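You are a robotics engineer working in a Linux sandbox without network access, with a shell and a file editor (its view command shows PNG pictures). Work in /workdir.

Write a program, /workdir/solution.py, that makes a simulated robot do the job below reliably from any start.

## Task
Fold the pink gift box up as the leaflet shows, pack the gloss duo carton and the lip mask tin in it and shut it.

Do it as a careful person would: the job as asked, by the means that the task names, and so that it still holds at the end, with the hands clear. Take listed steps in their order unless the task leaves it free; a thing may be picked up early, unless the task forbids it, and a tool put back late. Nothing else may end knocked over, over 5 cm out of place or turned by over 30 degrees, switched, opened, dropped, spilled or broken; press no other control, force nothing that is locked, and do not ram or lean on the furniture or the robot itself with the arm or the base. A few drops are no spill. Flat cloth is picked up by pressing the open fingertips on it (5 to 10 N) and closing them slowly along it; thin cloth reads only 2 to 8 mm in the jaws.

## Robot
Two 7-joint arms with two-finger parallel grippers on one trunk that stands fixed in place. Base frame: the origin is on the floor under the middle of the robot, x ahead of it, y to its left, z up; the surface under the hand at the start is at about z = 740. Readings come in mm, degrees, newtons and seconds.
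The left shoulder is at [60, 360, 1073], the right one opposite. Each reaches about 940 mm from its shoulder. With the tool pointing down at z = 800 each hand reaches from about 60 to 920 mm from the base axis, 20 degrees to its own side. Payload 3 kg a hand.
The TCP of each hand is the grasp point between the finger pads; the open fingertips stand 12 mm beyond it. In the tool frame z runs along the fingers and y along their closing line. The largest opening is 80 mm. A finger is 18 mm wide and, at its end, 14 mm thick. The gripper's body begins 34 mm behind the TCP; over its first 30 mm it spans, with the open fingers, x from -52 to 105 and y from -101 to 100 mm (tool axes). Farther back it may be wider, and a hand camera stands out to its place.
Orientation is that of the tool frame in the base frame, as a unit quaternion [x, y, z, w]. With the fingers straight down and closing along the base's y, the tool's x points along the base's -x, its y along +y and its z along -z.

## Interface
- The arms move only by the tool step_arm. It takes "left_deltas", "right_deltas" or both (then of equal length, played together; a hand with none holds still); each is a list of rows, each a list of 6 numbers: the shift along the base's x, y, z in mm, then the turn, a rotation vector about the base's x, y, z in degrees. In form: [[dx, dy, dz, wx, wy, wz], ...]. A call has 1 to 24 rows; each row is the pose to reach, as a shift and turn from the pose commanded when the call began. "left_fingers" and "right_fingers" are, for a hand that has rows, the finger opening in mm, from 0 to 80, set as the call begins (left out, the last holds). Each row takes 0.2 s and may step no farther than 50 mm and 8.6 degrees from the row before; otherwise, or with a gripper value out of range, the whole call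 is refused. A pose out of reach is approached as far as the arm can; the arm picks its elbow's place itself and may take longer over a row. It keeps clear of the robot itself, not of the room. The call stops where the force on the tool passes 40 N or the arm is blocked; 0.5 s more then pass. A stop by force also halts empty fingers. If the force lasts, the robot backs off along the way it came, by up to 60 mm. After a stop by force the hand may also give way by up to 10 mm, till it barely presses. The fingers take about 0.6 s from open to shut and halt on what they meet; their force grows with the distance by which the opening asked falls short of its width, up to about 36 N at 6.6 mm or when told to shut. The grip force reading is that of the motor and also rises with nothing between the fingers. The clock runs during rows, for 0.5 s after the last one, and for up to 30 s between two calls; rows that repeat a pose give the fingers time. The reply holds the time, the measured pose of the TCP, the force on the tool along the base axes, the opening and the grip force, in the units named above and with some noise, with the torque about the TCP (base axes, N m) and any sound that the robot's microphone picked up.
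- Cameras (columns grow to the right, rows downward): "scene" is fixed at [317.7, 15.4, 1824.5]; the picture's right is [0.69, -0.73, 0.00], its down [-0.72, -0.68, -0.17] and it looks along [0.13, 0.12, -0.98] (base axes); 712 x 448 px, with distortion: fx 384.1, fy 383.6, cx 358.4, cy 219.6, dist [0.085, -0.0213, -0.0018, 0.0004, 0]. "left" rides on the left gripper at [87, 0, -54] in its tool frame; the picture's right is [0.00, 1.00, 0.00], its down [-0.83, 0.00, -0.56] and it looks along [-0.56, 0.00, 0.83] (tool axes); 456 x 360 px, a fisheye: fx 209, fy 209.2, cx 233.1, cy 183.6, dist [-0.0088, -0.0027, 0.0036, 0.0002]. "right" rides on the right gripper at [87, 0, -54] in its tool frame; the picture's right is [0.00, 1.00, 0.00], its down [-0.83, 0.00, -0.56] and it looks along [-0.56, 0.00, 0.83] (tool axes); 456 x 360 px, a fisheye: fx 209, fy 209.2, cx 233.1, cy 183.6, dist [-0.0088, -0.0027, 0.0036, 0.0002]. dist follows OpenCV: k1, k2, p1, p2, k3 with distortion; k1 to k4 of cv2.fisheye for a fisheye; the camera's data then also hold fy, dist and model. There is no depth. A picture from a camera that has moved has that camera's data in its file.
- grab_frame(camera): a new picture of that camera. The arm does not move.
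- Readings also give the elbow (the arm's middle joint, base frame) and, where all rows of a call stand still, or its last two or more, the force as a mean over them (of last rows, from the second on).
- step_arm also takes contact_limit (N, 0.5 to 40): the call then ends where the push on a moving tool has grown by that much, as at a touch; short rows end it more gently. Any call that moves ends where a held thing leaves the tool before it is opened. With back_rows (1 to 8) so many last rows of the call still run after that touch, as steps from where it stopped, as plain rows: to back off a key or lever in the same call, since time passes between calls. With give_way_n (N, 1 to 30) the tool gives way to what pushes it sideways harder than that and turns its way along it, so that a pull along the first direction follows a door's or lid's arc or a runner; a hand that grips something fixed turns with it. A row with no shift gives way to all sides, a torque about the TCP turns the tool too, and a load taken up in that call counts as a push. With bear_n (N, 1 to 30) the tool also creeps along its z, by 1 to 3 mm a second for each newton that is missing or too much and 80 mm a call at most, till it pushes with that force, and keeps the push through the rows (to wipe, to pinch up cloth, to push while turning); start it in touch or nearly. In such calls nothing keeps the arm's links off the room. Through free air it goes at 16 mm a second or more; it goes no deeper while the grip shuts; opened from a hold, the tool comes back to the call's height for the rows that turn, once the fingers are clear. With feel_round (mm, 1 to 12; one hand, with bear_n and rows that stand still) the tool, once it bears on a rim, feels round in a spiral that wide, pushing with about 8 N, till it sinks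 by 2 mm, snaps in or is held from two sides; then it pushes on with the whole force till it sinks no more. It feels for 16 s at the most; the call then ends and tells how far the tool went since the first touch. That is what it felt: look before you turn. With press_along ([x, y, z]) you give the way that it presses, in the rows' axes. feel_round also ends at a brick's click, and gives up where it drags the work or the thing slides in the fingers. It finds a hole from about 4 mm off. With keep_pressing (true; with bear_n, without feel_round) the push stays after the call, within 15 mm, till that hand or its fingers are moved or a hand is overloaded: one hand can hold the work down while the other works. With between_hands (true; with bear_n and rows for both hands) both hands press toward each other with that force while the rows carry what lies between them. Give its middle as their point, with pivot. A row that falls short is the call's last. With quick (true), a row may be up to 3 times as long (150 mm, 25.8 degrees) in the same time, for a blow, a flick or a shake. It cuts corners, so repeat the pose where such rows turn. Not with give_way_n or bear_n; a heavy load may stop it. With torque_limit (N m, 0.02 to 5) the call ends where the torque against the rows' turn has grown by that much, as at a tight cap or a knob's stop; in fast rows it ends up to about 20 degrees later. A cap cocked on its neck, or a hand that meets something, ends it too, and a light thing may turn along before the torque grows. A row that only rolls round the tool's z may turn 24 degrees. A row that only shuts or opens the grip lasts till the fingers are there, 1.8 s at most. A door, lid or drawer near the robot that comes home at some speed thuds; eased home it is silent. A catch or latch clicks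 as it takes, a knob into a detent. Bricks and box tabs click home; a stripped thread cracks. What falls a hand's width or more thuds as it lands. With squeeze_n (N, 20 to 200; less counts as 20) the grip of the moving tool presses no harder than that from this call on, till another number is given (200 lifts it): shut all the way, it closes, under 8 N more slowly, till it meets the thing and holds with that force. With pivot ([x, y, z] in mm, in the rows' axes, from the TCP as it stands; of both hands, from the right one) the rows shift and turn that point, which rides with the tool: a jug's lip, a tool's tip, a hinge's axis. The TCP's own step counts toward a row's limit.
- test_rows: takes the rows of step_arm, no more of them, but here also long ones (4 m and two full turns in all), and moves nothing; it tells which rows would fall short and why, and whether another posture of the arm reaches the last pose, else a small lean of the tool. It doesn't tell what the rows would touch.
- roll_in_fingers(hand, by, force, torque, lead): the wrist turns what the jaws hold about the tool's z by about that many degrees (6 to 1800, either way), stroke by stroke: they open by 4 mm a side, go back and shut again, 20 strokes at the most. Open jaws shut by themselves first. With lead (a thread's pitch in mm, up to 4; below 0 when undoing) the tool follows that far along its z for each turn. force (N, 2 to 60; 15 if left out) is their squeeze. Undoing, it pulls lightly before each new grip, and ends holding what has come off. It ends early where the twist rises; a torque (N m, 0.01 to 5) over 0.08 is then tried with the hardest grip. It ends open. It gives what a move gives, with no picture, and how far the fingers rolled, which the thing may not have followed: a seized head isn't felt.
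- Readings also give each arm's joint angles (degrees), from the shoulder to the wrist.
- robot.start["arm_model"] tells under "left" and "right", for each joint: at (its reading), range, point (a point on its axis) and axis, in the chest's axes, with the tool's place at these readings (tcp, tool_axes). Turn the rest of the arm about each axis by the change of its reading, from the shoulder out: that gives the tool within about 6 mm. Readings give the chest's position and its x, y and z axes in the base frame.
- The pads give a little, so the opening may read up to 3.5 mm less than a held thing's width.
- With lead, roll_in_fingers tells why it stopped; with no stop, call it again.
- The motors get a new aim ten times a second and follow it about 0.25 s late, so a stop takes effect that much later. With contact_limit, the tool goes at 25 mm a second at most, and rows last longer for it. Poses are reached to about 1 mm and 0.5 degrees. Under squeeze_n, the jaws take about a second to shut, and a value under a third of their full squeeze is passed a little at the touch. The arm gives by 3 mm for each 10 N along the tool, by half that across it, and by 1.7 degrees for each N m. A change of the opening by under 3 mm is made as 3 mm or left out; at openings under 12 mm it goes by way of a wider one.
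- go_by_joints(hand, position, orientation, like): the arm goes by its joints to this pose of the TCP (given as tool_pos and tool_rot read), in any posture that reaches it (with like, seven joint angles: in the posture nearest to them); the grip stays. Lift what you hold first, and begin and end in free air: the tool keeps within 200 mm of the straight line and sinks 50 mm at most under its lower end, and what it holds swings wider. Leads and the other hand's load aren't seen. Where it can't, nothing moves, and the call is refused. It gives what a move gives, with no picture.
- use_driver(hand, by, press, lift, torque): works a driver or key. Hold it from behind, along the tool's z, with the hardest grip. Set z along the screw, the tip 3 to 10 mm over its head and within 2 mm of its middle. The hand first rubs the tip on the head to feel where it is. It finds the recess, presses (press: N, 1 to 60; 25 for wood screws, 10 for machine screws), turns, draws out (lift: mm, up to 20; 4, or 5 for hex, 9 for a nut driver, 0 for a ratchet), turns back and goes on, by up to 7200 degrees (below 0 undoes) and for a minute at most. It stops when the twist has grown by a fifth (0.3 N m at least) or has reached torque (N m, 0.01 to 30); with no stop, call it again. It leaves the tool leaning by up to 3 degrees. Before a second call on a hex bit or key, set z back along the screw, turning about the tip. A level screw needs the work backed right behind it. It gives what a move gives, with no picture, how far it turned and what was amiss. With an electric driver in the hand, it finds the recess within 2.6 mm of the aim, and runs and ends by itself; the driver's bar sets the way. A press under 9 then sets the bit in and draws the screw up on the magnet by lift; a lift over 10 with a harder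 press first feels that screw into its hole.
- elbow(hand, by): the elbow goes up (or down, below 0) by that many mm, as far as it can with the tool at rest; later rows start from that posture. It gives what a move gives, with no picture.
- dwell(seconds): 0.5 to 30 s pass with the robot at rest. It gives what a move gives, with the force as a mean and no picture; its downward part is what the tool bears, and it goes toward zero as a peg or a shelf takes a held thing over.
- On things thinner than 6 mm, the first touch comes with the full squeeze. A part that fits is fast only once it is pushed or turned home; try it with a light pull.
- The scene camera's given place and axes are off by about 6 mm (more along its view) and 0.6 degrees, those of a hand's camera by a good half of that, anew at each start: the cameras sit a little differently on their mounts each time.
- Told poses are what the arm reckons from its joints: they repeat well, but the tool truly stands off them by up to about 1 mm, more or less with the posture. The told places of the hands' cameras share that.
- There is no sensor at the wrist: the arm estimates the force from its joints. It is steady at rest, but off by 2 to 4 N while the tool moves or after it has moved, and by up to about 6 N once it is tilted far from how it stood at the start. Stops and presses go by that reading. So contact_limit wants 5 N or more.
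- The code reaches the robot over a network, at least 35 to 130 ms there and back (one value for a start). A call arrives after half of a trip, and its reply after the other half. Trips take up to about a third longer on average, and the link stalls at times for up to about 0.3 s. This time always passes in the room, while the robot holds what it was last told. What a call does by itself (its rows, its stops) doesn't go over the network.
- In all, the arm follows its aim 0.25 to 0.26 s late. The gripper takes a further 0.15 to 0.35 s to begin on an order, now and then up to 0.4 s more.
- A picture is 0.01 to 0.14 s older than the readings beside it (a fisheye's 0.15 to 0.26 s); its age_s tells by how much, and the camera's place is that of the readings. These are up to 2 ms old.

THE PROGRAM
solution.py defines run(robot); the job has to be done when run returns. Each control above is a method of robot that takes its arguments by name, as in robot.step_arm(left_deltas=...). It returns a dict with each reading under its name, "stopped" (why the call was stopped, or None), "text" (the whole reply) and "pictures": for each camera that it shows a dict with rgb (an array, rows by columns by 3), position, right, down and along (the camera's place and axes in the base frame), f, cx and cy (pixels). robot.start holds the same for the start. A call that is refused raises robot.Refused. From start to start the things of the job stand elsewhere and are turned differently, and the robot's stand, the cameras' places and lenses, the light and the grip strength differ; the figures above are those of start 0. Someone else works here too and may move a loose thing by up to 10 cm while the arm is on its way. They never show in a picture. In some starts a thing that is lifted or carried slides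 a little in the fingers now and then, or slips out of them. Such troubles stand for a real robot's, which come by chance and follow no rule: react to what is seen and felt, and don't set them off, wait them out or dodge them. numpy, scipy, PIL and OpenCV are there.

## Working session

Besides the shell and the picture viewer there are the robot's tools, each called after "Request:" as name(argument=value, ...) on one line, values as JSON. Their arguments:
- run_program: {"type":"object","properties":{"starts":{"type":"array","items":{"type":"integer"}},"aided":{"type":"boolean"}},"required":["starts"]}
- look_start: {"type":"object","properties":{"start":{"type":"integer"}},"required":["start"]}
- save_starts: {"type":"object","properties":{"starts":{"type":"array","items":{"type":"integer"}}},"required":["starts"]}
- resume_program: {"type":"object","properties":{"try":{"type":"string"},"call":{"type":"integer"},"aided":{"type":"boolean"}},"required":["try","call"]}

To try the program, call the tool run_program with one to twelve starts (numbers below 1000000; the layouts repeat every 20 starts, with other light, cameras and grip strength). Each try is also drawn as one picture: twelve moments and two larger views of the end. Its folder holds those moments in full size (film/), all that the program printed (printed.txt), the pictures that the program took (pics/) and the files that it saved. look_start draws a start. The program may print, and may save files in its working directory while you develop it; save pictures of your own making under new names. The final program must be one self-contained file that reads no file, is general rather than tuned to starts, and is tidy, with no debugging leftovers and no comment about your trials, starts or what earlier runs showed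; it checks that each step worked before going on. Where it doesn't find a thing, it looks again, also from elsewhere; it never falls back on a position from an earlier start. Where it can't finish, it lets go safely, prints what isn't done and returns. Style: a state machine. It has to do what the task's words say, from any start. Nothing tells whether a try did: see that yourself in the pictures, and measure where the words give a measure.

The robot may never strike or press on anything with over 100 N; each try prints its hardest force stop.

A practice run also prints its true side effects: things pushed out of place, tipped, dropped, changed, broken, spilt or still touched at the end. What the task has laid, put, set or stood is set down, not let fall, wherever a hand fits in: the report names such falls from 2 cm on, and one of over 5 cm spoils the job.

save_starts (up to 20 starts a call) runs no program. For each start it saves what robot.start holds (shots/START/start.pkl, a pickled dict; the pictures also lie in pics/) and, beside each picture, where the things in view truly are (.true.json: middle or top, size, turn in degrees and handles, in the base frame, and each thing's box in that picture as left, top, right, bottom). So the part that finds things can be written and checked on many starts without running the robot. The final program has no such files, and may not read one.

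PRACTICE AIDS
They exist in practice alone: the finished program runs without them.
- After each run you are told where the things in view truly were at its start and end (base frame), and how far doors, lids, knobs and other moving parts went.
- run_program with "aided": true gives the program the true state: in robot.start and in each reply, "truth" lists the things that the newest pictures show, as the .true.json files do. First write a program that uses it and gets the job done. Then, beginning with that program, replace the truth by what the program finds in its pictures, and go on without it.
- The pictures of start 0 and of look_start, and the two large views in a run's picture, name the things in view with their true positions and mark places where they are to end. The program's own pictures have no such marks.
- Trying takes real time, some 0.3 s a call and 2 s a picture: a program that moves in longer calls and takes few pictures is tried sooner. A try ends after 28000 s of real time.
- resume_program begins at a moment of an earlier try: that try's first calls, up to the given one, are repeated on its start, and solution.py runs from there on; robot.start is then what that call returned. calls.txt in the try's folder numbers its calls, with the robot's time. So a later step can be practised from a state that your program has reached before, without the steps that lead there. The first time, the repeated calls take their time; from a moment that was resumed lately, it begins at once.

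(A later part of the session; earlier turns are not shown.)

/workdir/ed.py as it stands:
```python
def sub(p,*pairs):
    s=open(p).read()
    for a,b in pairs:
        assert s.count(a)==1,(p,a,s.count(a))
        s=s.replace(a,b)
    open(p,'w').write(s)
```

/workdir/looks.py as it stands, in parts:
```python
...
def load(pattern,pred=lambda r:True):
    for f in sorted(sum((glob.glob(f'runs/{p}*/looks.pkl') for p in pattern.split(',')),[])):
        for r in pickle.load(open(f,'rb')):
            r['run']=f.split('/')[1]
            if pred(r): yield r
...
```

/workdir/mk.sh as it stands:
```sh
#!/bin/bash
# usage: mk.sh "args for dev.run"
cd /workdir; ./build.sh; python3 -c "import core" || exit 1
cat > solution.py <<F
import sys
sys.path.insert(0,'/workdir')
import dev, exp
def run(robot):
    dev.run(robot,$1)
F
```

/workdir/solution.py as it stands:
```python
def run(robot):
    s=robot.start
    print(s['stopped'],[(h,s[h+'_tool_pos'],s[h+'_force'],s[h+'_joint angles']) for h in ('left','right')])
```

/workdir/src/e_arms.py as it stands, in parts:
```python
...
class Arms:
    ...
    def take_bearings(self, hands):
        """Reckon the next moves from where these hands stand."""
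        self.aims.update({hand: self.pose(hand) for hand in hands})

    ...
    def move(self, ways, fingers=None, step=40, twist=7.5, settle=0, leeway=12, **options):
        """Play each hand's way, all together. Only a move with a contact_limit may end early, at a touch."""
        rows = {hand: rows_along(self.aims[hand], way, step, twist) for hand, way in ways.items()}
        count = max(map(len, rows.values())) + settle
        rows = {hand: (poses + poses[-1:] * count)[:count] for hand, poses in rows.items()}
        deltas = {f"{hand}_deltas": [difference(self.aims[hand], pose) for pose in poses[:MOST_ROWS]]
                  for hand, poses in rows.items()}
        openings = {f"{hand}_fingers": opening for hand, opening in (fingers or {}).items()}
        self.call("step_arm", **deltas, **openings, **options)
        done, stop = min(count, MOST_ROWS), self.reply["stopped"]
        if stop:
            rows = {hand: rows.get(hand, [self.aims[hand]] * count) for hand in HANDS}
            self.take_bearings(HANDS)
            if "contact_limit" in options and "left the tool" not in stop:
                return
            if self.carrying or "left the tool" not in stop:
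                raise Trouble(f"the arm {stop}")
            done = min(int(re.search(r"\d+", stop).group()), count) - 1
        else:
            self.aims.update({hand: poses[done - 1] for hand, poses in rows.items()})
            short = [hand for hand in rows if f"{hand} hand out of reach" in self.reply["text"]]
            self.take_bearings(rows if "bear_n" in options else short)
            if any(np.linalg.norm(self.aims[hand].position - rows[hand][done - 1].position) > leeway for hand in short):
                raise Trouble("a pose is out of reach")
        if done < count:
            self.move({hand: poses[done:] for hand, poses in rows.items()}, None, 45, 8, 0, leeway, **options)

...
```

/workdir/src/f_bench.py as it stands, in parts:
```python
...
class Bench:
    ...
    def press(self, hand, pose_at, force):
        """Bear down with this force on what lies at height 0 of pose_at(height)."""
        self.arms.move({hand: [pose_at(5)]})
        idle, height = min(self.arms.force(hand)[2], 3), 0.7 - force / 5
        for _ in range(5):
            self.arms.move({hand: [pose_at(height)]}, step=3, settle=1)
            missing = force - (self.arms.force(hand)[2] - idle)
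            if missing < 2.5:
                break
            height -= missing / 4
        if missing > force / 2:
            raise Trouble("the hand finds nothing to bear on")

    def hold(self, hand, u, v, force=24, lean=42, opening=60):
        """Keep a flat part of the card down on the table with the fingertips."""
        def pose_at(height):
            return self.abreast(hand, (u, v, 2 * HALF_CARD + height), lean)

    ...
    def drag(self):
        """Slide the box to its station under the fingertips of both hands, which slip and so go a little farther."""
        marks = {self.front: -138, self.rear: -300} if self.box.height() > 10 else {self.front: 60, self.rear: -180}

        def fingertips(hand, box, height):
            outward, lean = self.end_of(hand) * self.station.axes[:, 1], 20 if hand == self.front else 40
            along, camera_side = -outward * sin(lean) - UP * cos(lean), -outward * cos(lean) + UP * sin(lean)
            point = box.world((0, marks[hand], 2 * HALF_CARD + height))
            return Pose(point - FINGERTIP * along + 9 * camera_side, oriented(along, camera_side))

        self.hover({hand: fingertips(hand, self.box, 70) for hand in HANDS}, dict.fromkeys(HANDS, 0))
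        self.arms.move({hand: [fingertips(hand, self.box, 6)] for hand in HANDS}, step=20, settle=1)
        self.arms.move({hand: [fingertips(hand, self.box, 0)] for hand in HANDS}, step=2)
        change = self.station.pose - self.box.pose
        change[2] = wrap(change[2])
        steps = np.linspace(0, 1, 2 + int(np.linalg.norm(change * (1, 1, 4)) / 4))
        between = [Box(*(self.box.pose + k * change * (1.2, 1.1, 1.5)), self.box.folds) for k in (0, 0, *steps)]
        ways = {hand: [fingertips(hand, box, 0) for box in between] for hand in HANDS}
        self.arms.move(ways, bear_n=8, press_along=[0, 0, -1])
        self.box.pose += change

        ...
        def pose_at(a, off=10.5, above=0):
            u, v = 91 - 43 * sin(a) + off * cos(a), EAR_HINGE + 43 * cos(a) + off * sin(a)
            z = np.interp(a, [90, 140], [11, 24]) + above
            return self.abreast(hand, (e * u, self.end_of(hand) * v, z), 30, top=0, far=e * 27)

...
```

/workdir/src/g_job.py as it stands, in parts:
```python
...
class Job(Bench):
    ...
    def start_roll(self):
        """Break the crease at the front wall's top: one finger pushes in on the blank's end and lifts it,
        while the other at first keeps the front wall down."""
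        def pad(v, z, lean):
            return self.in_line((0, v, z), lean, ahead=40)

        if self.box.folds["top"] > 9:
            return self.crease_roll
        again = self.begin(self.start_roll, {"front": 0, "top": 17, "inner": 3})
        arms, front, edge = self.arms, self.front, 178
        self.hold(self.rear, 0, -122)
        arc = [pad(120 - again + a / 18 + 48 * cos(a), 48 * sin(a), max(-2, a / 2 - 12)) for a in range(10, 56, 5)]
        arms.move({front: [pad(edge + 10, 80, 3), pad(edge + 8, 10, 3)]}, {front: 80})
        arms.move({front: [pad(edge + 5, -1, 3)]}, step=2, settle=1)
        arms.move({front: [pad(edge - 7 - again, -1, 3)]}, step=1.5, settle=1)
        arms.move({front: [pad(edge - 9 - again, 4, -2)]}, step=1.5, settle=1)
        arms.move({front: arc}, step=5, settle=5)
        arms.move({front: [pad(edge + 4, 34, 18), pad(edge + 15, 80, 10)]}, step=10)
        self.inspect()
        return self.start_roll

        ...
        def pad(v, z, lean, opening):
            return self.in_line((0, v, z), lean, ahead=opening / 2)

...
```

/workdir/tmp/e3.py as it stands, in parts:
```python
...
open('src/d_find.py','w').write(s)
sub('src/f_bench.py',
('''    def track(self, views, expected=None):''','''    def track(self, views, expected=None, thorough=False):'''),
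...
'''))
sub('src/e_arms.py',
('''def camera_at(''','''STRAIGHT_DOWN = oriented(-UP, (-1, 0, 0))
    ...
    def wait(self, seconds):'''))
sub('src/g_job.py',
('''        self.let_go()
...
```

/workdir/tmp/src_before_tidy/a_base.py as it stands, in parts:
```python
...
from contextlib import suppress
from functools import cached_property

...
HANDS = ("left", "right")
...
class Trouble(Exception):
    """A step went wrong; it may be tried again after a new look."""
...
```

```bash
cd /workdir; cat > /tmp/j.py <<'E'
import pickle,numpy as np
I=lambda v:' '.join(f'{x:.0f}' for x in v)
for r,lo,hi in (('101_start305',41,44),('101_start303',39,42),('101_start307',41,44)):
    J=pickle.load(open(f'/workdir/runs/{r}/joints.pkl','rb'))
    for n,h,q,p,e,f in J:
        if lo<=n<=hi: print(r[-3:],n,h[0],'|',I(q),'|',I(p),'|',I(e))
E
./py /tmp/j.py; grep -h -B1 -A2 '^!!.*move_box' runs/09[0-2]*/log.txt runs/08*/log.txt | cut -c1-170 | grep -A1 '^!!' | grep -v '^--' | head -24
```

```text
305 41 l | 2 24 17 144 60 14 49 | 475 219 763 | 260 329 1329
305 41 r | 4 37 33 127 91 15 30 | 470 -16 764 | 303 -297 1282
305 42 l | 2 25 18 143 60 14 48 | 474 219 757 | 265 329 1325
305 42 r | 4 38 33 126 91 15 29 | 470 -16 758 | 306 -296 1278
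305 43 l | 12 29 17 137 56 12 62 | 488 132 758 | 272 289 1311
305 43 r | -3 34 28 132 84 22 29 | 489 -104 758 | 298 -333 1295
305 44 l | 21 32 14 131 52 12 71 | 499 72 757 | 273 258 1298
305 44 r | -7 32 24 134 76 27 30 | 502 -163 758 | 293 -354 1302
303 39 l | 6 39 17 118 69 29 45 | 582 94 763 | 316 310 1270
303 39 r | 8 30 19 135 46 12 69 | 508 -131 763 | 279 -303 1308
303 40 l | 6 40 17 117 69 29 44 | 582 94 758 | 318 310 1267
303 40 r | 8 31 20 135 46 12 69 | 508 -131 757 | 283 -303 1305
303 41 l | -2 31 20 134 82 28 28 | 498 151 758 | 290 338 1304
303 41 r | 15 34 16 128 42 13 77 | 526 -84 758 | 287 -275 1292
303 42 l | -2 31 21 135 82 28 27 | 492 154 758 | 288 339 1306
303 42 r | 15 34 16 128 43 13 76 | 527 -80 758 | 288 -275 1291
307 41 l | 3 43 9 108 60 40 48 | 654 172 763 | 333 333 1249
307 41 r | 20 40 9 114 35 21 84 | 599 -58 763 | 305 -259 1264
307 42 l | 3 44 9 107 60 40 48 | 654 172 758 | 336 333 1246
307 42 r | 20 40 9 114 35 21 84 | 599 -58 758 | 307 -258 1261
307 43 l | 1 32 16 130 77 31 32 | 526 157 758 | 296 334 1297
307 43 r | 15 34 16 128 42 13 77 | 532 -80 757 | 290 -276 1289
307 44 l | 1 30 19 136 85 29 26 | 481 147 758 | 284 330 1309
307 44 r | 12 33 19 132 45 10 74 | 507 -88 757 | 284 -283 1297
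!! 62 move_box: the arm stopped in row 5 (left hand): the force on the tool passed its limit at 40 N (the readings are from af [786, 626]
     62 F (0,51,7) (-1,0,0) w6 g3 L (0,-173,9) (-1,0,1) w0 g28
!! 40 move_box: the arm stopped in row 7 (right hand): the force on the tool passed its limit at 40 N (the readings are from a [791, 626]
     40 F (3,56,6) (0,0,1) w0 g18 L (10,-169,9) (-2,-3,1) w0 g0
!! 353 move_box: the arm stopped in row 5 (left hand): the force on the tool passed its limit at 44 N (the readings are from af [861, 855, 625]
     353 F (2,78,59) (-1,2,4) w40 g0 L (28,-412,152) (0,0,0) w80 g0
!! 360 move_box: the arm stopped in row 5 (left hand): the force on the tool passed its limit at 44 N (the readings are from af [861, 855, 625]
     360 F (2,78,60) (-1,2,5) w40 g1 L (31,-412,152) (0,1,0) w80 g0
!! 367 move_box: the arm stopped in row 5 (left hand): the force on the tool passed its limit at 52 N (the readings are from af [861, 855, 625]
     367 F (3,79,60) (-1,1,6) w40 g0 L (31,-412,152) (0,-1,-1) w80 g0
!! 374 move_box: the arm stopped in row 5 (left hand): the force on the tool passed its limit at 43 N (the readings are from af [861, 855, 625]
     374 F (3,78,60) (0,0,4) w40 g0 L (30,-413,152) (-2,0,1) w80 g0
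!! 381 move_box: the arm stopped in row 5 (left hand): the force on the tool passed its limit at 44 N (the readings are from af [861, 855, 625]
     381 F (2,78,60) (0,3,5) w40 g1 L (30,-412,152) (0,0,2) w80 g0
!! 388 move_box: the arm stopped in row 5 (left hand): the force on the tool passed its limit at 52 N (the readings are from af [861, 855, 625]
     388 F (2,77,61) (-1,1,5) w40 g0 L (31,-412,152) (-1,0,0) w80 g0
!! 395 move_box: the arm stopped in row 5 (left hand): the force on the tool passed its limit at 52 N (the readings are from af [861, 855, 625]
     395 F (3,78,60) (0,3,4) w40 g0 L (31,-412,152) (-1,0,0) w80 g0
!! 402 move_box: the arm stopped in row 5 (left hand): the force on the tool passed its limit at 54 N (the readings are from af [861, 855, 625]
     402 F (2,77,61) (0,3,3) w40 g1 L (30,-412,152) (-1,0,1) w80 g0
!! 42 move_box: the arm stopped in row 6 (left hand): the force on the tool passed its limit at 40 N (the readings are from af [784, 634, 625]
     42 F (-5,-55,6) (1,2,0) w10 g0 L (-58,-273,9) (2,0,0) w0 g23
```

```bash
cd /workdir; cp -r src tmp/src_v2; cat > /tmp/e2.py <<'E'
from ed import sub
sub('src/a_base.py',('import cached_property','import cached_property, partial'))
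sub('src/f_bench.py',
('''        self.arms.move({hand: [fingertips(hand, self.box, 6)] for hand in HANDS}, step=20, settle=1)
        self.arms.move({hand: [fingertips(hand, self.box, 0)] for hand in HANDS}, step=2)
''','''        heights = {hand: self.press(hand, partial(fingertips, hand, self.box), 13) for hand in HANDS}
'''),
('''self.box.folds) for k in (0, 0, *steps)]
        ways = {hand: [fingertips(hand, box, 0) for box in between] for hand in HANDS}
        self.arms.move(ways, bear_n=8, press_along=[0, 0, -1])
''','''self.box.folds) for k in steps]
        self.arms.move({hand: [fingertips(hand, box, heights[hand]) for box in between] for hand in HANDS})
'''),
('''        """Bear down with this force on what lies at height 0 of pose_at(height)."""
''','''        """Bear down with this force on what lies at height 0 of pose_at(height). Returns the height that it takes."""
'''),
('''            if missing < 2.5:
                break
            height -= missing / 4
        if missing > force / 2:
            raise Trouble("the hand finds nothing to bear on")
''','''            if missing < 2.5:
                break
            height -= missing / 4
        if missing > force / 2:
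            raise Trouble("the hand finds nothing to bear on")
        return height
'''))
sub('src/e_arms.py',('''self.take_bearings(rows if "bear_n" in options else short)''','self.take_bearings(short)'))
sub('src/g_job.py',('''        self.hold(self.rear, 0, -122)
        arms.move({front: [pad(175''','''        self.hold(self.rear, 0, -122, 18)
        arms.move({front: [pad(175'''))
E
./py /tmp/e2.py; grep -n bear_n src/*; ./mk.sh "echo=False,stop='start_sides',loud=('move_box',)"
```

```text
(no output)
```

Request:
run_program(starts=[302,305,306,308], aided=true)

```text
start 302: the program ran to its end; ended at 118 s after 81 calls; force stops 0; side effects: none; picture: runs/104_start302/film.png
truly, at the start (base frame, mm): pink gift box middle [534.0, 218.0, 741.0], turned 156.0 degrees; gloss duo carton middle [548.0, 523.0, 749.0], turned -50.0 degrees; pink gift box inside top [533.0, 216.0, 743.0], turned 156.0 degrees; lip mask tin middle [487.0, -190.0, 749.0], turned -99.0 degrees; pink gift box right front ear middle [474.0, 362.0, 741.0], turned to -0.0 degrees (shut 90.0, open 0.0); pink gift box lid flap middle [411.0, -53.0, 741.0], turned to 0.0 degrees (shut 90.0, open 0.0); pink gift box inner wall middle [598.0, 360.0, 741.0], turned to 0.0 degrees (shut 90.0, open 0.0); pink gift box lid middle [450.0, 33.0, 741.0], turned to 0.0 degrees (shut 90.0, open 0.0); pink gift box wall top middle [587.0, 337.0, 741.0], turned to -0.0 degrees (shut 90.0, open 0.0); pink gift box front wall middle [577.0, 313.0, 741.0], turned to -0.0 degrees (shut 90.0, open 0.0); pink gift box right lid wing middle [354.0, 73.0, 741.0], turned to 0.0 degrees (shut 90.0, open 0.0); pink gift box left lid wing middle [544.0, -13.0, 741.0], turned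 to 0.0 degrees (shut 90.0, open 0.0); pink gift box right side middle [430.0, 265.0, 741.0], turned to 0.0 degrees (shut 90.0, open 0.0); pink gift box back wall middle [491.0, 123.0, 741.0], turned to -0.0 degrees (shut 90.0, open 0.0); pink gift box right back ear middle [387.0, 171.0, 741.0], turned to 0.0 degrees (shut 90.0, open 0.0); pink gift box left back ear middle [595.0, 77.0, 741.0], turned to 0.0 degrees (shut 90.0, open 0.0)
truly, at the end (base frame, mm): pink gift box middle [487.0, 32.0, 742.0], turned 179.0 degrees; gloss duo carton middle [548.0, 523.0, 749.0], turned -50.0 degrees; pink gift box inside top [487.0, 31.0, 743.0], turned 179.0 degrees; lip mask tin middle [497.0, -347.0, 749.0], turned -101.0 degrees; pink gift box inner wall middle [491.0, 188.0, 742.0], turned to -0.0 degrees (shut 90.0, open 0.0); pink gift box lid flap middle [480.0, -265.0, 742.0], turned to 0.3 degrees (shut 90.0, open 0.0); pink gift box wall top middle [490.0, 163.0, 742.0], turned to -0.0 degrees (shut 90.0, open 0.0); pink gift box lid middle [482.0, -171.0, 741.0], turned to 0.0 degrees (shut 90.0, open 0.0); pink gift box front wall middle [489.0, 137.0, 742.0], turned to 0.0 degrees (shut 90.0, open 0.0); pink gift box left lid wing middle [587.0, -176.0, 742.0], turned to 0.6 degrees (shut 90.0, open 0.0); pink gift box left front ear middle [603.0, 137.0, 742.0], turned to 0.0 degrees (shut 90.0, open 0.0); pink gift box right lid wing middle [378.0, -171.0, 742.0], turned to 0.4 degrees (shut 90.0, open 0.0); pink gift box right front ear middle [375.0, 142.0, 742.0], turned to 0.0 degrees (shut 90.0, open 0.0); pink gift box back wall middle [485.0, -72.0, 742.0], turned to -0.0 degrees (shut 90.0, open 0.0); pink gift box left back ear middle [599.0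, -74.0, 742.0], turned to 0.2 degrees (shut 90.0, open 0.0); pink gift box left side middle [601.0, 30.0, 742.0], turned to 0.2 degrees (shut 90.0, open 0.0)
truly, parts that move: pink gift box right front ear turns from 90 (shut) to 0 (open) degrees: -0 at the start, -0 to -0 on the way, 0 at the end; pink gift box lid flap turns from 90 (shut) to 0 (open) degrees: 0 at the start, 0 to 0.3 on the way, 0.3 at the end; pink gift box inner wall turns from 90 (shut) to 0 (open) degrees: 0 at the start, 0 to 0 on the way, -0 at the end; pink gift box lid turns from 90 (shut) to 0 (open) degrees: 0 at the start, 0 to 0 on the way, 0 at the end; pink gift box wall top turns from 90 (shut) to 0 (open) degrees: -0 at the start, -0 to -0 on the way, -0 at the end; pink gift box front wall turns from 90 (shut) to 0 (open) degrees: -0 at the start, -0 to -0 on the way, 0 at the end; pink gift box right lid wing turns from 90 (shut) to 0 (open) degrees: 0 at the start, 0 to 0.4 on the way, 0.4 at the end; pink gift box left lid wing turns from 90 (shut) to 0 (open) degrees: 0 at the start, 0 to 0.6 on the way, 0.6 at the end
Trouble at 'clear_goods': the lip mask tin is not between the fingers

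start 305: the program ran to its end; ended at 117 s after 94 calls; force stops 4, the hardest at 40 N; side effects: none; picture: runs/104_start305/film.png
truly, at the start (base frame, mm): pink gift box middle [474.0, 166.0, 741.0], turned 179.0 degrees; gloss duo carton middle [440.0, 441.0, 749.0], turned -19.0 degrees; pink gift box inside top [474.0, 164.0, 743.0], turned 179.0 degrees; lip mask tin middle [425.0, -233.0, 749.0], turned -98.0 degrees; pink gift box left lid wing middle [573.0, -43.0, 741.0], turned to 0.0 degrees (shut 90.0, open 0.0); pink gift box lid flap middle [467.0, -132.0, 741.0], turned to 0.0 degrees (shut 90.0, open 0.0); pink gift box lid middle [469.0, -37.0, 741.0], turned to 0.0 degrees (shut 90.0, open 0.0); pink gift box left back ear middle [585.0, 60.0, 741.0], turned to 0.0 degrees (shut 90.0, open 0.0); pink gift box back wall middle [471.0, 62.0, 741.0], turned to -0.0 degrees (shut 90.0, open 0.0); pink gift box inner wall middle [477.0, 321.0, 741.0], turned to 0.0 degrees (shut 90.0, open 0.0); pink gift box wall top middle [476.0, 296.0, 741.0], turned to -0.0 degrees (shut 90.0, open 0.0); pink gift box front wall middle [476.0, 270.0, 741.0], turned to -0.0 degrees (shut 90.0, open 0.0); pink gift box left front ear middle [590.0, 270.0, 741.0], turned to -0.0 degrees (shut 90.0, open 0.0); pink gift box right lid wing middle [365.0, -38.0, 741.0], turned to 0.0 degrees (shut 90.0, open 0.0); pink gift box left side middle [588.0, 163.0, 741.0], turned to 0.0 degrees (shut 90.0, open 0.0); pink gift box right front ear middle [362.0, 275.0, 741.0], turned to -0.0 degrees (shut 90.0, open 0.0)
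truly, at the end (base frame, mm): pink gift box middle [500.0, 52.0, 741.0], turned 179.0 degrees; gloss duo carton middle [440.0, 441.0, 749.0], turned -19.0 degrees; pink gift box inside top [500.0, 50.0, 743.0], turned 179.0 degrees; lip mask tin middle [511.0, -345.0, 749.0], turned -99.0 degrees; pink gift box lid middle [495.0, -151.0, 741.0], turned to -0.0 degrees (shut 90.0, open 0.0); pink gift box left lid wing middle [599.0, -157.0, 742.0], turned to 0.3 degrees (shut 90.0, open 0.0); pink gift box lid flap middle [493.0, -246.0, 742.0], turned to 0.3 degrees (shut 90.0, open 0.0); pink gift box inner wall middle [504.0, 208.0, 742.0], turned to -0.0 degrees (shut 90.0, open 0.0); pink gift box back wall middle [497.0, -52.0, 741.0], turned to 0.0 degrees (shut 90.0, open 0.0); pink gift box wall top middle [503.0, 182.0, 742.0], turned to -0.0 degrees (shut 90.0, open 0.0); pink gift box right lid wing middle [391.0, -151.0, 742.0], turned to 0.3 degrees (shut 90.0, open 0.0); pink gift box left back ear middle [611.0, -54.0, 742.0], turned to 0.1 degrees (shut 90.0, open 0.0); pink gift box front wall middle [503.0, 156.0, 742.0], turned to 0.1 degrees (shut 90.0, open 0.0); pink gift box right back ear middle [384.0, -49.0, 742.0], turned to 0.0 degrees (shut 90.0, open 0.0); pink gift box left front ear middle [617.0, 156.0, 742.0], turned to 0.0 degrees (shut 90.0, open 0.0); pink gift box right front ear middle [389.0, 162.0, 742.0], turned to 0.0 degrees (shut 90.0, open 0.0)
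truly, parts that move: pink gift box left lid wing turns from 90 (shut) to 0 (open) degrees: 0 at the start, 0 to 0.3 on the way, 0.3 at the end; pink gift box lid flap turns from 90 (shut) to 0 (open) degrees: 0 at the start, 0 to 0.3 on the way, 0.3 at the end; pink gift box lid turns from 90 (shut) to 0 (open) degrees: 0 at the start, 0 to 0 on the way, -0 at the end; pink gift box left back ear turns from 90 (shut) to 0 (open) degrees: 0 at the start, 0 to 0.1 on the way, 0.1 at the end; pink gift box back wall turns from 90 (shut) to 0 (open) degrees: -0 at the start, -0 to -0 on the way, 0 at the end; pink gift box inner wall turns from 90 (shut) to 0 (open) degrees: 0 at the start, 0 to 0 on the way, -0 at the end; pink gift box wall top turns from 90 (shut) to 0 (open) degrees: -0 at the start, -0 to -0 on the way, -0 at the end; pink gift box front wall turns from 90 (shut) to 0 (open) degrees: -0 at the start, -0 to 0.1 on the way, 0.1 at the end
Trouble at 'start_sides': the arm stopped in row 4 (right hand): the force on the tool passed its limit at 40 N (the
Trouble at 'start_sides': the arm stopped in row 4 (left hand): the force on the tool passed its limit at 40 N (the 
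Trouble at 'start_sides': the arm stopped in row 17 (left hand): the force on the tool passed its limit at 40 N (the
Trouble at 'start_sides': the arm stopped in row 19 (left hand): the force on the tool passed its limit at 40 N (the

start 306: the program ran to its end; ended at 145 s after 111 calls; force stops 3, the hardest at 40 N; side effects: none; picture: runs/104_start306/film.png
truly, at the start (base frame, mm): pink gift box middle [612.0, -70.0, 741.0], turned 28.0 degrees; gloss duo carton middle [612.0, 358.0, 749.0], turned 161.0 degrees; pink gift box inside top [611.0, -69.0, 743.0], turned 28.0 degrees; lip mask tin middle [535.0, -373.0, 749.0], turned -109.0 degrees; pink gift box left front ear middle [563.0, -219.0, 741.0], turned to -0.0 degrees (shut 90.0, open 0.0); pink gift box left side middle [512.0, -125.0, 741.0], turned to 0.0 degrees (shut 90.0, open 0.0); pink gift box wall top middle [674.0, -185.0, 741.0], turned to -0.0 degrees (shut 90.0, open 0.0); pink gift box inner wall middle [686.0, -207.0, 741.0], turned to 0.0 degrees (shut 90.0, open 0.0); pink gift box front wall middle [662.0, -162.0, 741.0], turned to -0.0 degrees (shut 90.0, open 0.0); pink gift box right lid wing middle [606.0, 161.0, 741.0], turned to 0.0 degrees (shut 90.0, open 0.0); pink gift box left back ear middle [463.0, -33.0, 741.0], turned to 0.0 degrees (shut 90.0, open 0.0); pink gift box right front ear middle [763.0, -110.0, 741.0], turned to -0.0 degrees (shut 90.0, open 0.0); pink gift box lid flap middle [471.0, 192.0, 741.0], turned to 0.0 degrees (shut 90.0, open 0.0); pink gift box back wall middle [563.0, 21.0, 741.0], turned to -0.0 degrees (shut 90.0, open 0.0); pink gift box right back ear middle [663.0, 75.0, 741.0], turned to 0.0 degrees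 (shut 90.0, open 0.0); pink gift box right side middle [713.0, -16.0, 741.0], turned to 0.0 degrees (shut 90.0, open 0.0)
truly, at the end (base frame, mm): pink gift box middle [529.0, -31.0, 742.0], turned 2.0 degrees; gloss duo carton middle [612.0, 358.0, 749.0], turned 161.0 degrees; pink gift box inside top [528.0, -30.0, 743.0], turned 2.0 degrees; lip mask tin middle [535.0, -406.0, 749.0], turned -109.0 degrees; pink gift box inner wall middle [533.0, -187.0, 742.0], turned to -0.0 degrees (shut 90.0, open 0.0); pink gift box lid flap middle [521.0, 266.0, 742.0], turned to 0.3 degrees (shut 90.0, open 0.0); pink gift box lid middle [523.0, 172.0, 741.0], turned to 0.0 degrees (shut 90.0, open 0.0); pink gift box wall top middle [532.0, -161.0, 742.0], turned to -0.0 degrees (shut 90.0, open 0.0); pink gift box front wall middle [531.0, -136.0, 742.0], turned to 0.0 degrees (shut 90.0, open 0.0); pink gift box right lid wing middle [627.0, 178.0, 742.0], turned to 0.5 degrees (shut 90.0, open 0.0); pink gift box right front ear middle [645.0, -135.0, 742.0], turned to 0.0 degrees (shut 90.0, open 0.0); pink gift box left lid wing middle [419.0, 172.0, 742.0], turned to 0.3 degrees (shut 90.0, open 0.0); pink gift box left front ear middle [417.0, -141.0, 742.0], turned to 0.0 degrees (shut 90.0, open 0.0); pink gift box back wall middle [526.0, 73.0, 742.0], turned to -0.0 degrees (shut 90.0, open 0.0); pink gift box right back ear middle [640.0, 75.0, 742.0], turned to 0.1 degrees (shut 90.0, open 0.0); pink gift box left back ear middle [412.0, 69.0, 742.0], turned to 0.1 degrees (shut 90.0, open 0.0)
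truly, parts that move: pink gift box left front ear turns from 90 (shut) to 0 (open) degrees: -0 at the start, -0 to -0 on the way, 0 at the end; pink gift box left side turns from 90 (shut) to 0 (open) degrees: 0 at the start, 0 to 0.1 on the way, 0.1 at the end; pink gift box wall top turns from 90 (shut) to 0 (open) degrees: -0 at the start, -0 to -0 on the way, -0 at the end; pink gift box inner wall turns from 90 (shut) to 0 (open) degrees: 0 at the start, 0 to 0 on the way, -0 at the end; pink gift box front wall turns from 90 (shut) to 0 (open) degrees: -0 at the start, -0 to -0 on the way, 0 at the end; pink gift box right lid wing turns from 90 (shut) to 0 (open) degrees: 0 at the start, 0 to 0.5 on the way, 0.5 at the end; pink gift box left back ear turns from 90 (shut) to 0 (open) degrees: 0 at the start, 0 to 0.1 on the way, 0.1 at the end; pink gift box right front ear turns from 90 (shut) to 0 (open) degrees: -0 at the start, -0 to -0 on the way, 0 at the end
Trouble at 'start_sides': the arm stopped in row 15 (left hand): the force on the tool passed its limit at 40 N (the
Trouble at 'start_sides': the arm stopped in row 15 (left hand): the force on the tool passed its limit at 40 N (the
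Trouble at 'start_sides': the arm stopped in row 8 (left hand): the force on the tool passed its limit at 40 N (the

start 308: the program ran to its end; ended at 91 s after 64 calls; force stops 0; side effects: none; picture: runs/104_start308/film.png
truly, at the start (base frame, mm): pink gift box middle [497.0, -68.0, 741.0], turned 146.0 degrees; gloss duo carton middle [466.0, 305.0, 749.0], turned -9.0 degrees; pink gift box inside top [496.0, -70.0, 743.0], turned 146.0 degrees; lip mask tin middle [434.0, -423.0, 749.0], turned -82.0 degrees; pink gift box left lid wing middle [467.0, -297.0, 741.0], turned to 0.0 degrees (shut 90.0, open 0.0); pink gift box left back ear middle [533.0, -218.0, 741.0], turned to 0.0 degrees (shut 90.0, open 0.0); pink gift box inner wall middle [584.0, 60.0, 741.0], turned to 0.0 degrees (shut 90.0, open 0.0); pink gift box right front ear middle [462.0, 84.0, 741.0], turned to -0.0 degrees (shut 90.0, open 0.0); pink gift box wall top middle [570.0, 39.0, 741.0], turned to -0.0 degrees (shut 90.0, open 0.0); pink gift box front wall middle [555.0, 18.0, 741.0], turned to -0.0 degrees (shut 90.0, open 0.0); pink gift box lid middle [382.0, -237.0, 741.0], turned to 0.0 degrees (shut 90.0, open 0.0); pink gift box back wall middle [438.0, -155.0, 741.0], turned to -0.0 degrees (shut 90.0, open 0.0); pink gift box left side middle [591.0, -132.0, 741.0], turned to 0.0 degrees (shut 90.0, open 0.0); pink gift box lid flap middle [329.0, -315.0, 741.0], turned to 0.0 degrees (shut 90.0, open 0.0); pink gift box right side middle [402.0, -4.0, 741.0], turned to 0.0 degrees (shut 90.0, open 0.0); pink gift box left front ear middle [651.0, -44.0, 741.0], turned to -0.0 degrees (shut 90.0, open 0.0)
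truly, at the end (base frame, mm): pink gift box middle [471.0, 30.0, 742.0], turned 179.0 degrees; gloss duo carton middle [485.0, 403.0, 749.0], turned 0.0 degrees; pink gift box inside top [471.0, 28.0, 743.0], turned 179.0 degrees; lip mask tin middle [434.0, -423.0, 749.0], turned -82.0 degrees; pink gift box lid flap middle [468.0, -268.0, 742.0], turned to 0.3 degrees (shut 90.0, open 0.0); pink gift box inner wall middle [473.0, 186.0, 742.0], turned to -0.0 degrees (shut 90.0, open 0.0); pink gift box lid middle [469.0, -173.0, 741.0], turned to 0.0 degrees (shut 90.0, open 0.0); pink gift box wall top middle [473.0, 160.0, 742.0], turned to -0.0 degrees (shut 90.0, open 0.0); pink gift box front wall middle [473.0, 134.0, 742.0], turned to 0.0 degrees (shut 90.0, open 0.0); pink gift box left lid wing middle [573.0, -177.0, 742.0], turned to 0.4 degrees (shut 90.0, open 0.0); pink gift box left front ear middle [587.0, 135.0, 742.0], turned to 0.0 degrees (shut 90.0, open 0.0); pink gift box right lid wing middle [365.0, -175.0, 742.0], turned to 0.5 degrees (shut 90.0, open 0.0); pink gift box back wall middle [470.0, -74.0, 742.0], turned to -0.0 degrees (shut 90.0, open 0.0); pink gift box right front ear middle [359.0, 138.0, 742.0], turned to 0.0 degrees (shut 90.0, open 0.0); pink gift box left back ear middle [584.0, -75.0, 742.0], turned to 0.2 degrees (shut 90.0, open 0.0); pink gift box left side middle [586.0, 29.0, 742.0], turned to 0.1 degrees (shut 90.0, open 0.0)
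truly, parts that move: pink gift box left lid wing turns from 90 (shut) to 0 (open) degrees: 0 at the start, 0 to 0.4 on the way, 0.4 at the end; pink gift box left back ear turns from 90 (shut) to 0 (open) degrees: 0 at the start, 0 to 0.2 on the way, 0.2 at the end; pink gift box inner wall turns from 90 (shut) to 0 (open) degrees: 0 at the start, 0 to 0 on the way, -0 at the end; pink gift box right front ear turns from 90 (shut) to 0 (open) degrees: -0 at the start, -0 to -0 on the way, 0 at the end; pink gift box wall top turns from 90 (shut) to 0 (open) degrees: -0 at the start, -0 to -0 on the way, -0 at the end; pink gift box front wall turns from 90 (shut) to 0 (open) degrees: -0 at the start, -0 to -0 on the way, 0 at the end; pink gift box lid turns from 90 (shut) to 0 (open) degrees: 0 at the start, 0 to 0 on the way, 0 at the end; pink gift box back wall turns from 90 (shut) to 0 (open) degrees: -0 at the start, -0 to -0 on the way, -0 at the end
```

```bash
cd /workdir; for d in runs/104*; do echo $d; sed -n '/move_box/,$p' $d/log.txt | cut -c1-110 | sed -E 's/ w[0-9]+ g[0-9]+//g' | grep -v ",[0-9][0-9]\+) (" ; done
```

```text
runs/104_start302
[50] t=76 move_box (533,218,66)
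     55 F (4,51,6) (-4,1,9)
     56
     57 F (4,51,6) (-6,0,14)
     59 L (-4,-173,9) (0,-1,6)
     60 L (-4,-173,9) (0,-2,10)
     61
     62 F (2,-37,6) (-2,4,12) L (55,-254,9) (-4,4,13)
     63 F (-2,-137,6) (-2,6,12) L (114,-327,9) (-5,5,13)
     64 F (-2,-171,6) (-3,5,13) L (132,-348,9) (-5,4,12)
  67 err[-0.8 -0.4  0.4] moved 24  2s
     72 F (1,51,6) (-2,2,7)
     73 F (1,51,6) (-4,3,12)
     74
     76 L (0,-172,9) (1,0,7)
     77 L (0,-172,9) (-2,-1,12)
     78 F (-24,35,6) (3,5,11) L (-10,-188,9) (2,4,10)
  81 err[-0.9  0.2 -0.2] moved 7 
[81] t=118 start_sides (486,32,89)
runs/104_start305
[37] t=52 move_box (474,164,89)
     42 F (0,51,6) (0,2,7)
     43 F (0,51,6) (-1,2,13)
     45 L (0,-172,9) (-1,-2,7)
     46 L (0,-172,9) (-2,-2,13)
     47 L (0,-172,9) (-3,-2,16)
   # 48 ['stopped in row 4 (right hand): the force on the tool passed its limit at 40 N (the readings are from
     48 F (0,49,6) (0,1,1) L (1,-175,9) (2,-3,3)
!! 48 move_box: the arm stopped in row 4 (right hand): the force on the tool passed its limit at 40 N (the rea
     48
[48] t=63 recover (474,164,89)
[52] t=67 move_box (475,163,89)
     57 F (0,51,6) (-1,2,9)
     58 F (0,51,6) (-2,2,12)
     60 L (0,-173,9) (-2,-3,11)
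     61
   # 62 ['stopped in row 4 (left hand): the force on the tool passed its limit at 40 N (the readings are from 
     62 F (2,48,6) (1,1,1) L (1,-175,9) (1,-2,3)
!! 62 move_box: the arm stopped in row 4 (left hand): the force on the tool passed its limit at 40 N (the read
     62
[62] t=77 recover (474,162,89)
[66] t=81 move_box (476,160,89)
     71 F (-1,51,6) (-1,1,6)
     72 F (-1,51,6) (-2,0,12)
     74 L (0,-172,9) (-1,-1,7)
     75 L (0,-172,9) (-2,-2,13)
   # 76 ['stopped in row 17 (left hand): the force on the tool passed its limit at 40 N (the readings are from
     76 F (10,-11,6) (1,2,2) L (15,-233,9) (0,-1,2)
!! 76 move_box: the arm stopped in row 17 (left hand): the force on the tool passed its limit at 40 N (the rea
     76
[76] t=94 recover (476,160,89)
  80 err[ 0.2 -1.3 -0.5] moved 52  2s
[80] t=98 move_box (489,108,88)
     85 F (0,52,6) (-1,0,5)
     86 F (0,52,6) (-2,1,11)
     88 L (1,-173,9) (-1,-3,8)
     89 L (1,-173,9) (-2,-3,13)
   # 90 ['stopped in row 19 (left hand): the force on the tool passed its limit at 40 N (the readings are from
     90 F (7,-15,6) (0,0,1) L (13,-238,9) (1,-2,1)
!! 90 move_box: the arm stopped in row 19 (left hand): the force on the tool passed its limit at 40 N (the rea
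     90
[90] t=113 recover (489,108,89)
  94 err[ 0.1 -1.3 -0.5] moved 57  1s
[94] t=117 start_sides (500,51,88)
runs/104_start306
[37] t=53 move_box (612,-69,-62)
     42 L (-3,-173,9) (-3,0,8)
     43 L (-3,-173,9) (-4,-1,11)
     45 F (5,52,6) (0,0,4)
     46 F (5,52,6) (-4,-1,11)
     47
   # 48 ['stopped in row 15 (left hand): the force on the tool passed its limit at 40 N (the readings are from
!! 48 move_box: the arm stopped in row 15 (left hand): the force on the tool passed its limit at 40 N (the rea
     48
[48] t=68 recover (612,-70,-61)
  52 err[ 0.2  1.1 -0.3] moved 25  1s
[52] t=72 move_box (591,-59,-69)
     57 L (-3,-173,9) (-3,-1,8)
     58
     60 F (3,52,6) (-1,-1,5)
     61 F (3,52,6) (-3,-1,12)
   # 62 ['stopped in row 15 (left hand): the force on the tool passed its limit at 40 N (the readings are from
!! 62 move_box: the arm stopped in row 15 (left hand): the force on the tool passed its limit at 40 N (the rea
     62
[62] t=86 recover (591,-59,-69)
  66 err[0.5 1.4 0.2] moved 21  2s
[66] t=90 move_box (575,-48,-76)
     71 L (-1,-172,9) (0,1,7)
     72 L (-1,-172,9) (-2,1,12)
     74 F (2,51,6) (-2,-1,7)
     75 F (2,51,6) (-4,-1,12)
   # 76 ['stopped in row 8 (left hand): the force on the tool passed its limit at 40 N (the readings are from 
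!! 76 move_box: the arm stopped in row 8 (left hand): the force on the tool passed its limit at 40 N (the read
     76
[76] t=104 recover (575,-48,-76)
  80 err[0.7 0.2 0.4] moved 12 
[80] t=108 move_box (566,-44,-79)
     85 L (-1,-172,9) (-3,0,10)
     86
     87
     89 F (1,51,6) (-1,-1,5)
     90 F (2,51,6) (-3,-1,11)
     91
     92
     93 F (-62,25,6) (5,1,11) L (0,-188,9) (-4,3,13)
  96 err[0.  1.3 0.3] moved 23  2s
     101 L (0,-173,9) (-4,1,9)
     102 L (0,-173,9) (-5,1,12)
     103
     105 F (1,51,6) (-1,1,4)
     106 F (1,51,6) (-2,1,9)
     107
     108 F (-23,48,6) (6,0,10) L (-4,-174,9) (0,3,13)
  111 err[-0.5  1.  -0.5] moved 11 
[111] t=144 start_sides (529,-30,-88)
runs/104_start308
[35] t=52 move_box (496,-68,56)
     40 F (5,53,7) (-2,0,6)
     41
     42 F (5,53,7) (-4,0,11)
     44 L (-5,-174,9) (0,0,5)
     45 L (-5,-174,9) (-1,-1,12)
     46 F (-67,84,7) (6,-1,8) L (31,-119,9) (-1,-8,12)
     47 F (-128,101,6) (5,-1,11) L (48,-40,9) (-1,-8,12)
  50 err[0.3 0.5 0.5] moved 31  2s
     55 F (1,51,6) (-1,0,7)
     56
     57 F (1,51,6) (-3,0,12)
     59 L (-1,-173,9) (-3,0,7)
     60 L (-1,-173,9) (-4,0,11)
     61 F (-30,46,6) (5,0,10) L (-34,-179,9) (6,-2,8)
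[64] t=91 start_sides (471,30,90)
```

```bash
cd /workdir; sed -i 's/partial(fingertips, hand, self.box), 13)/partial(fingertips, hand, self.box), 7)/' src/f_bench.py; ./mk.sh "echo=False,stop='start_sides',loud=('move_box',)"
```

```text
(no output)
```

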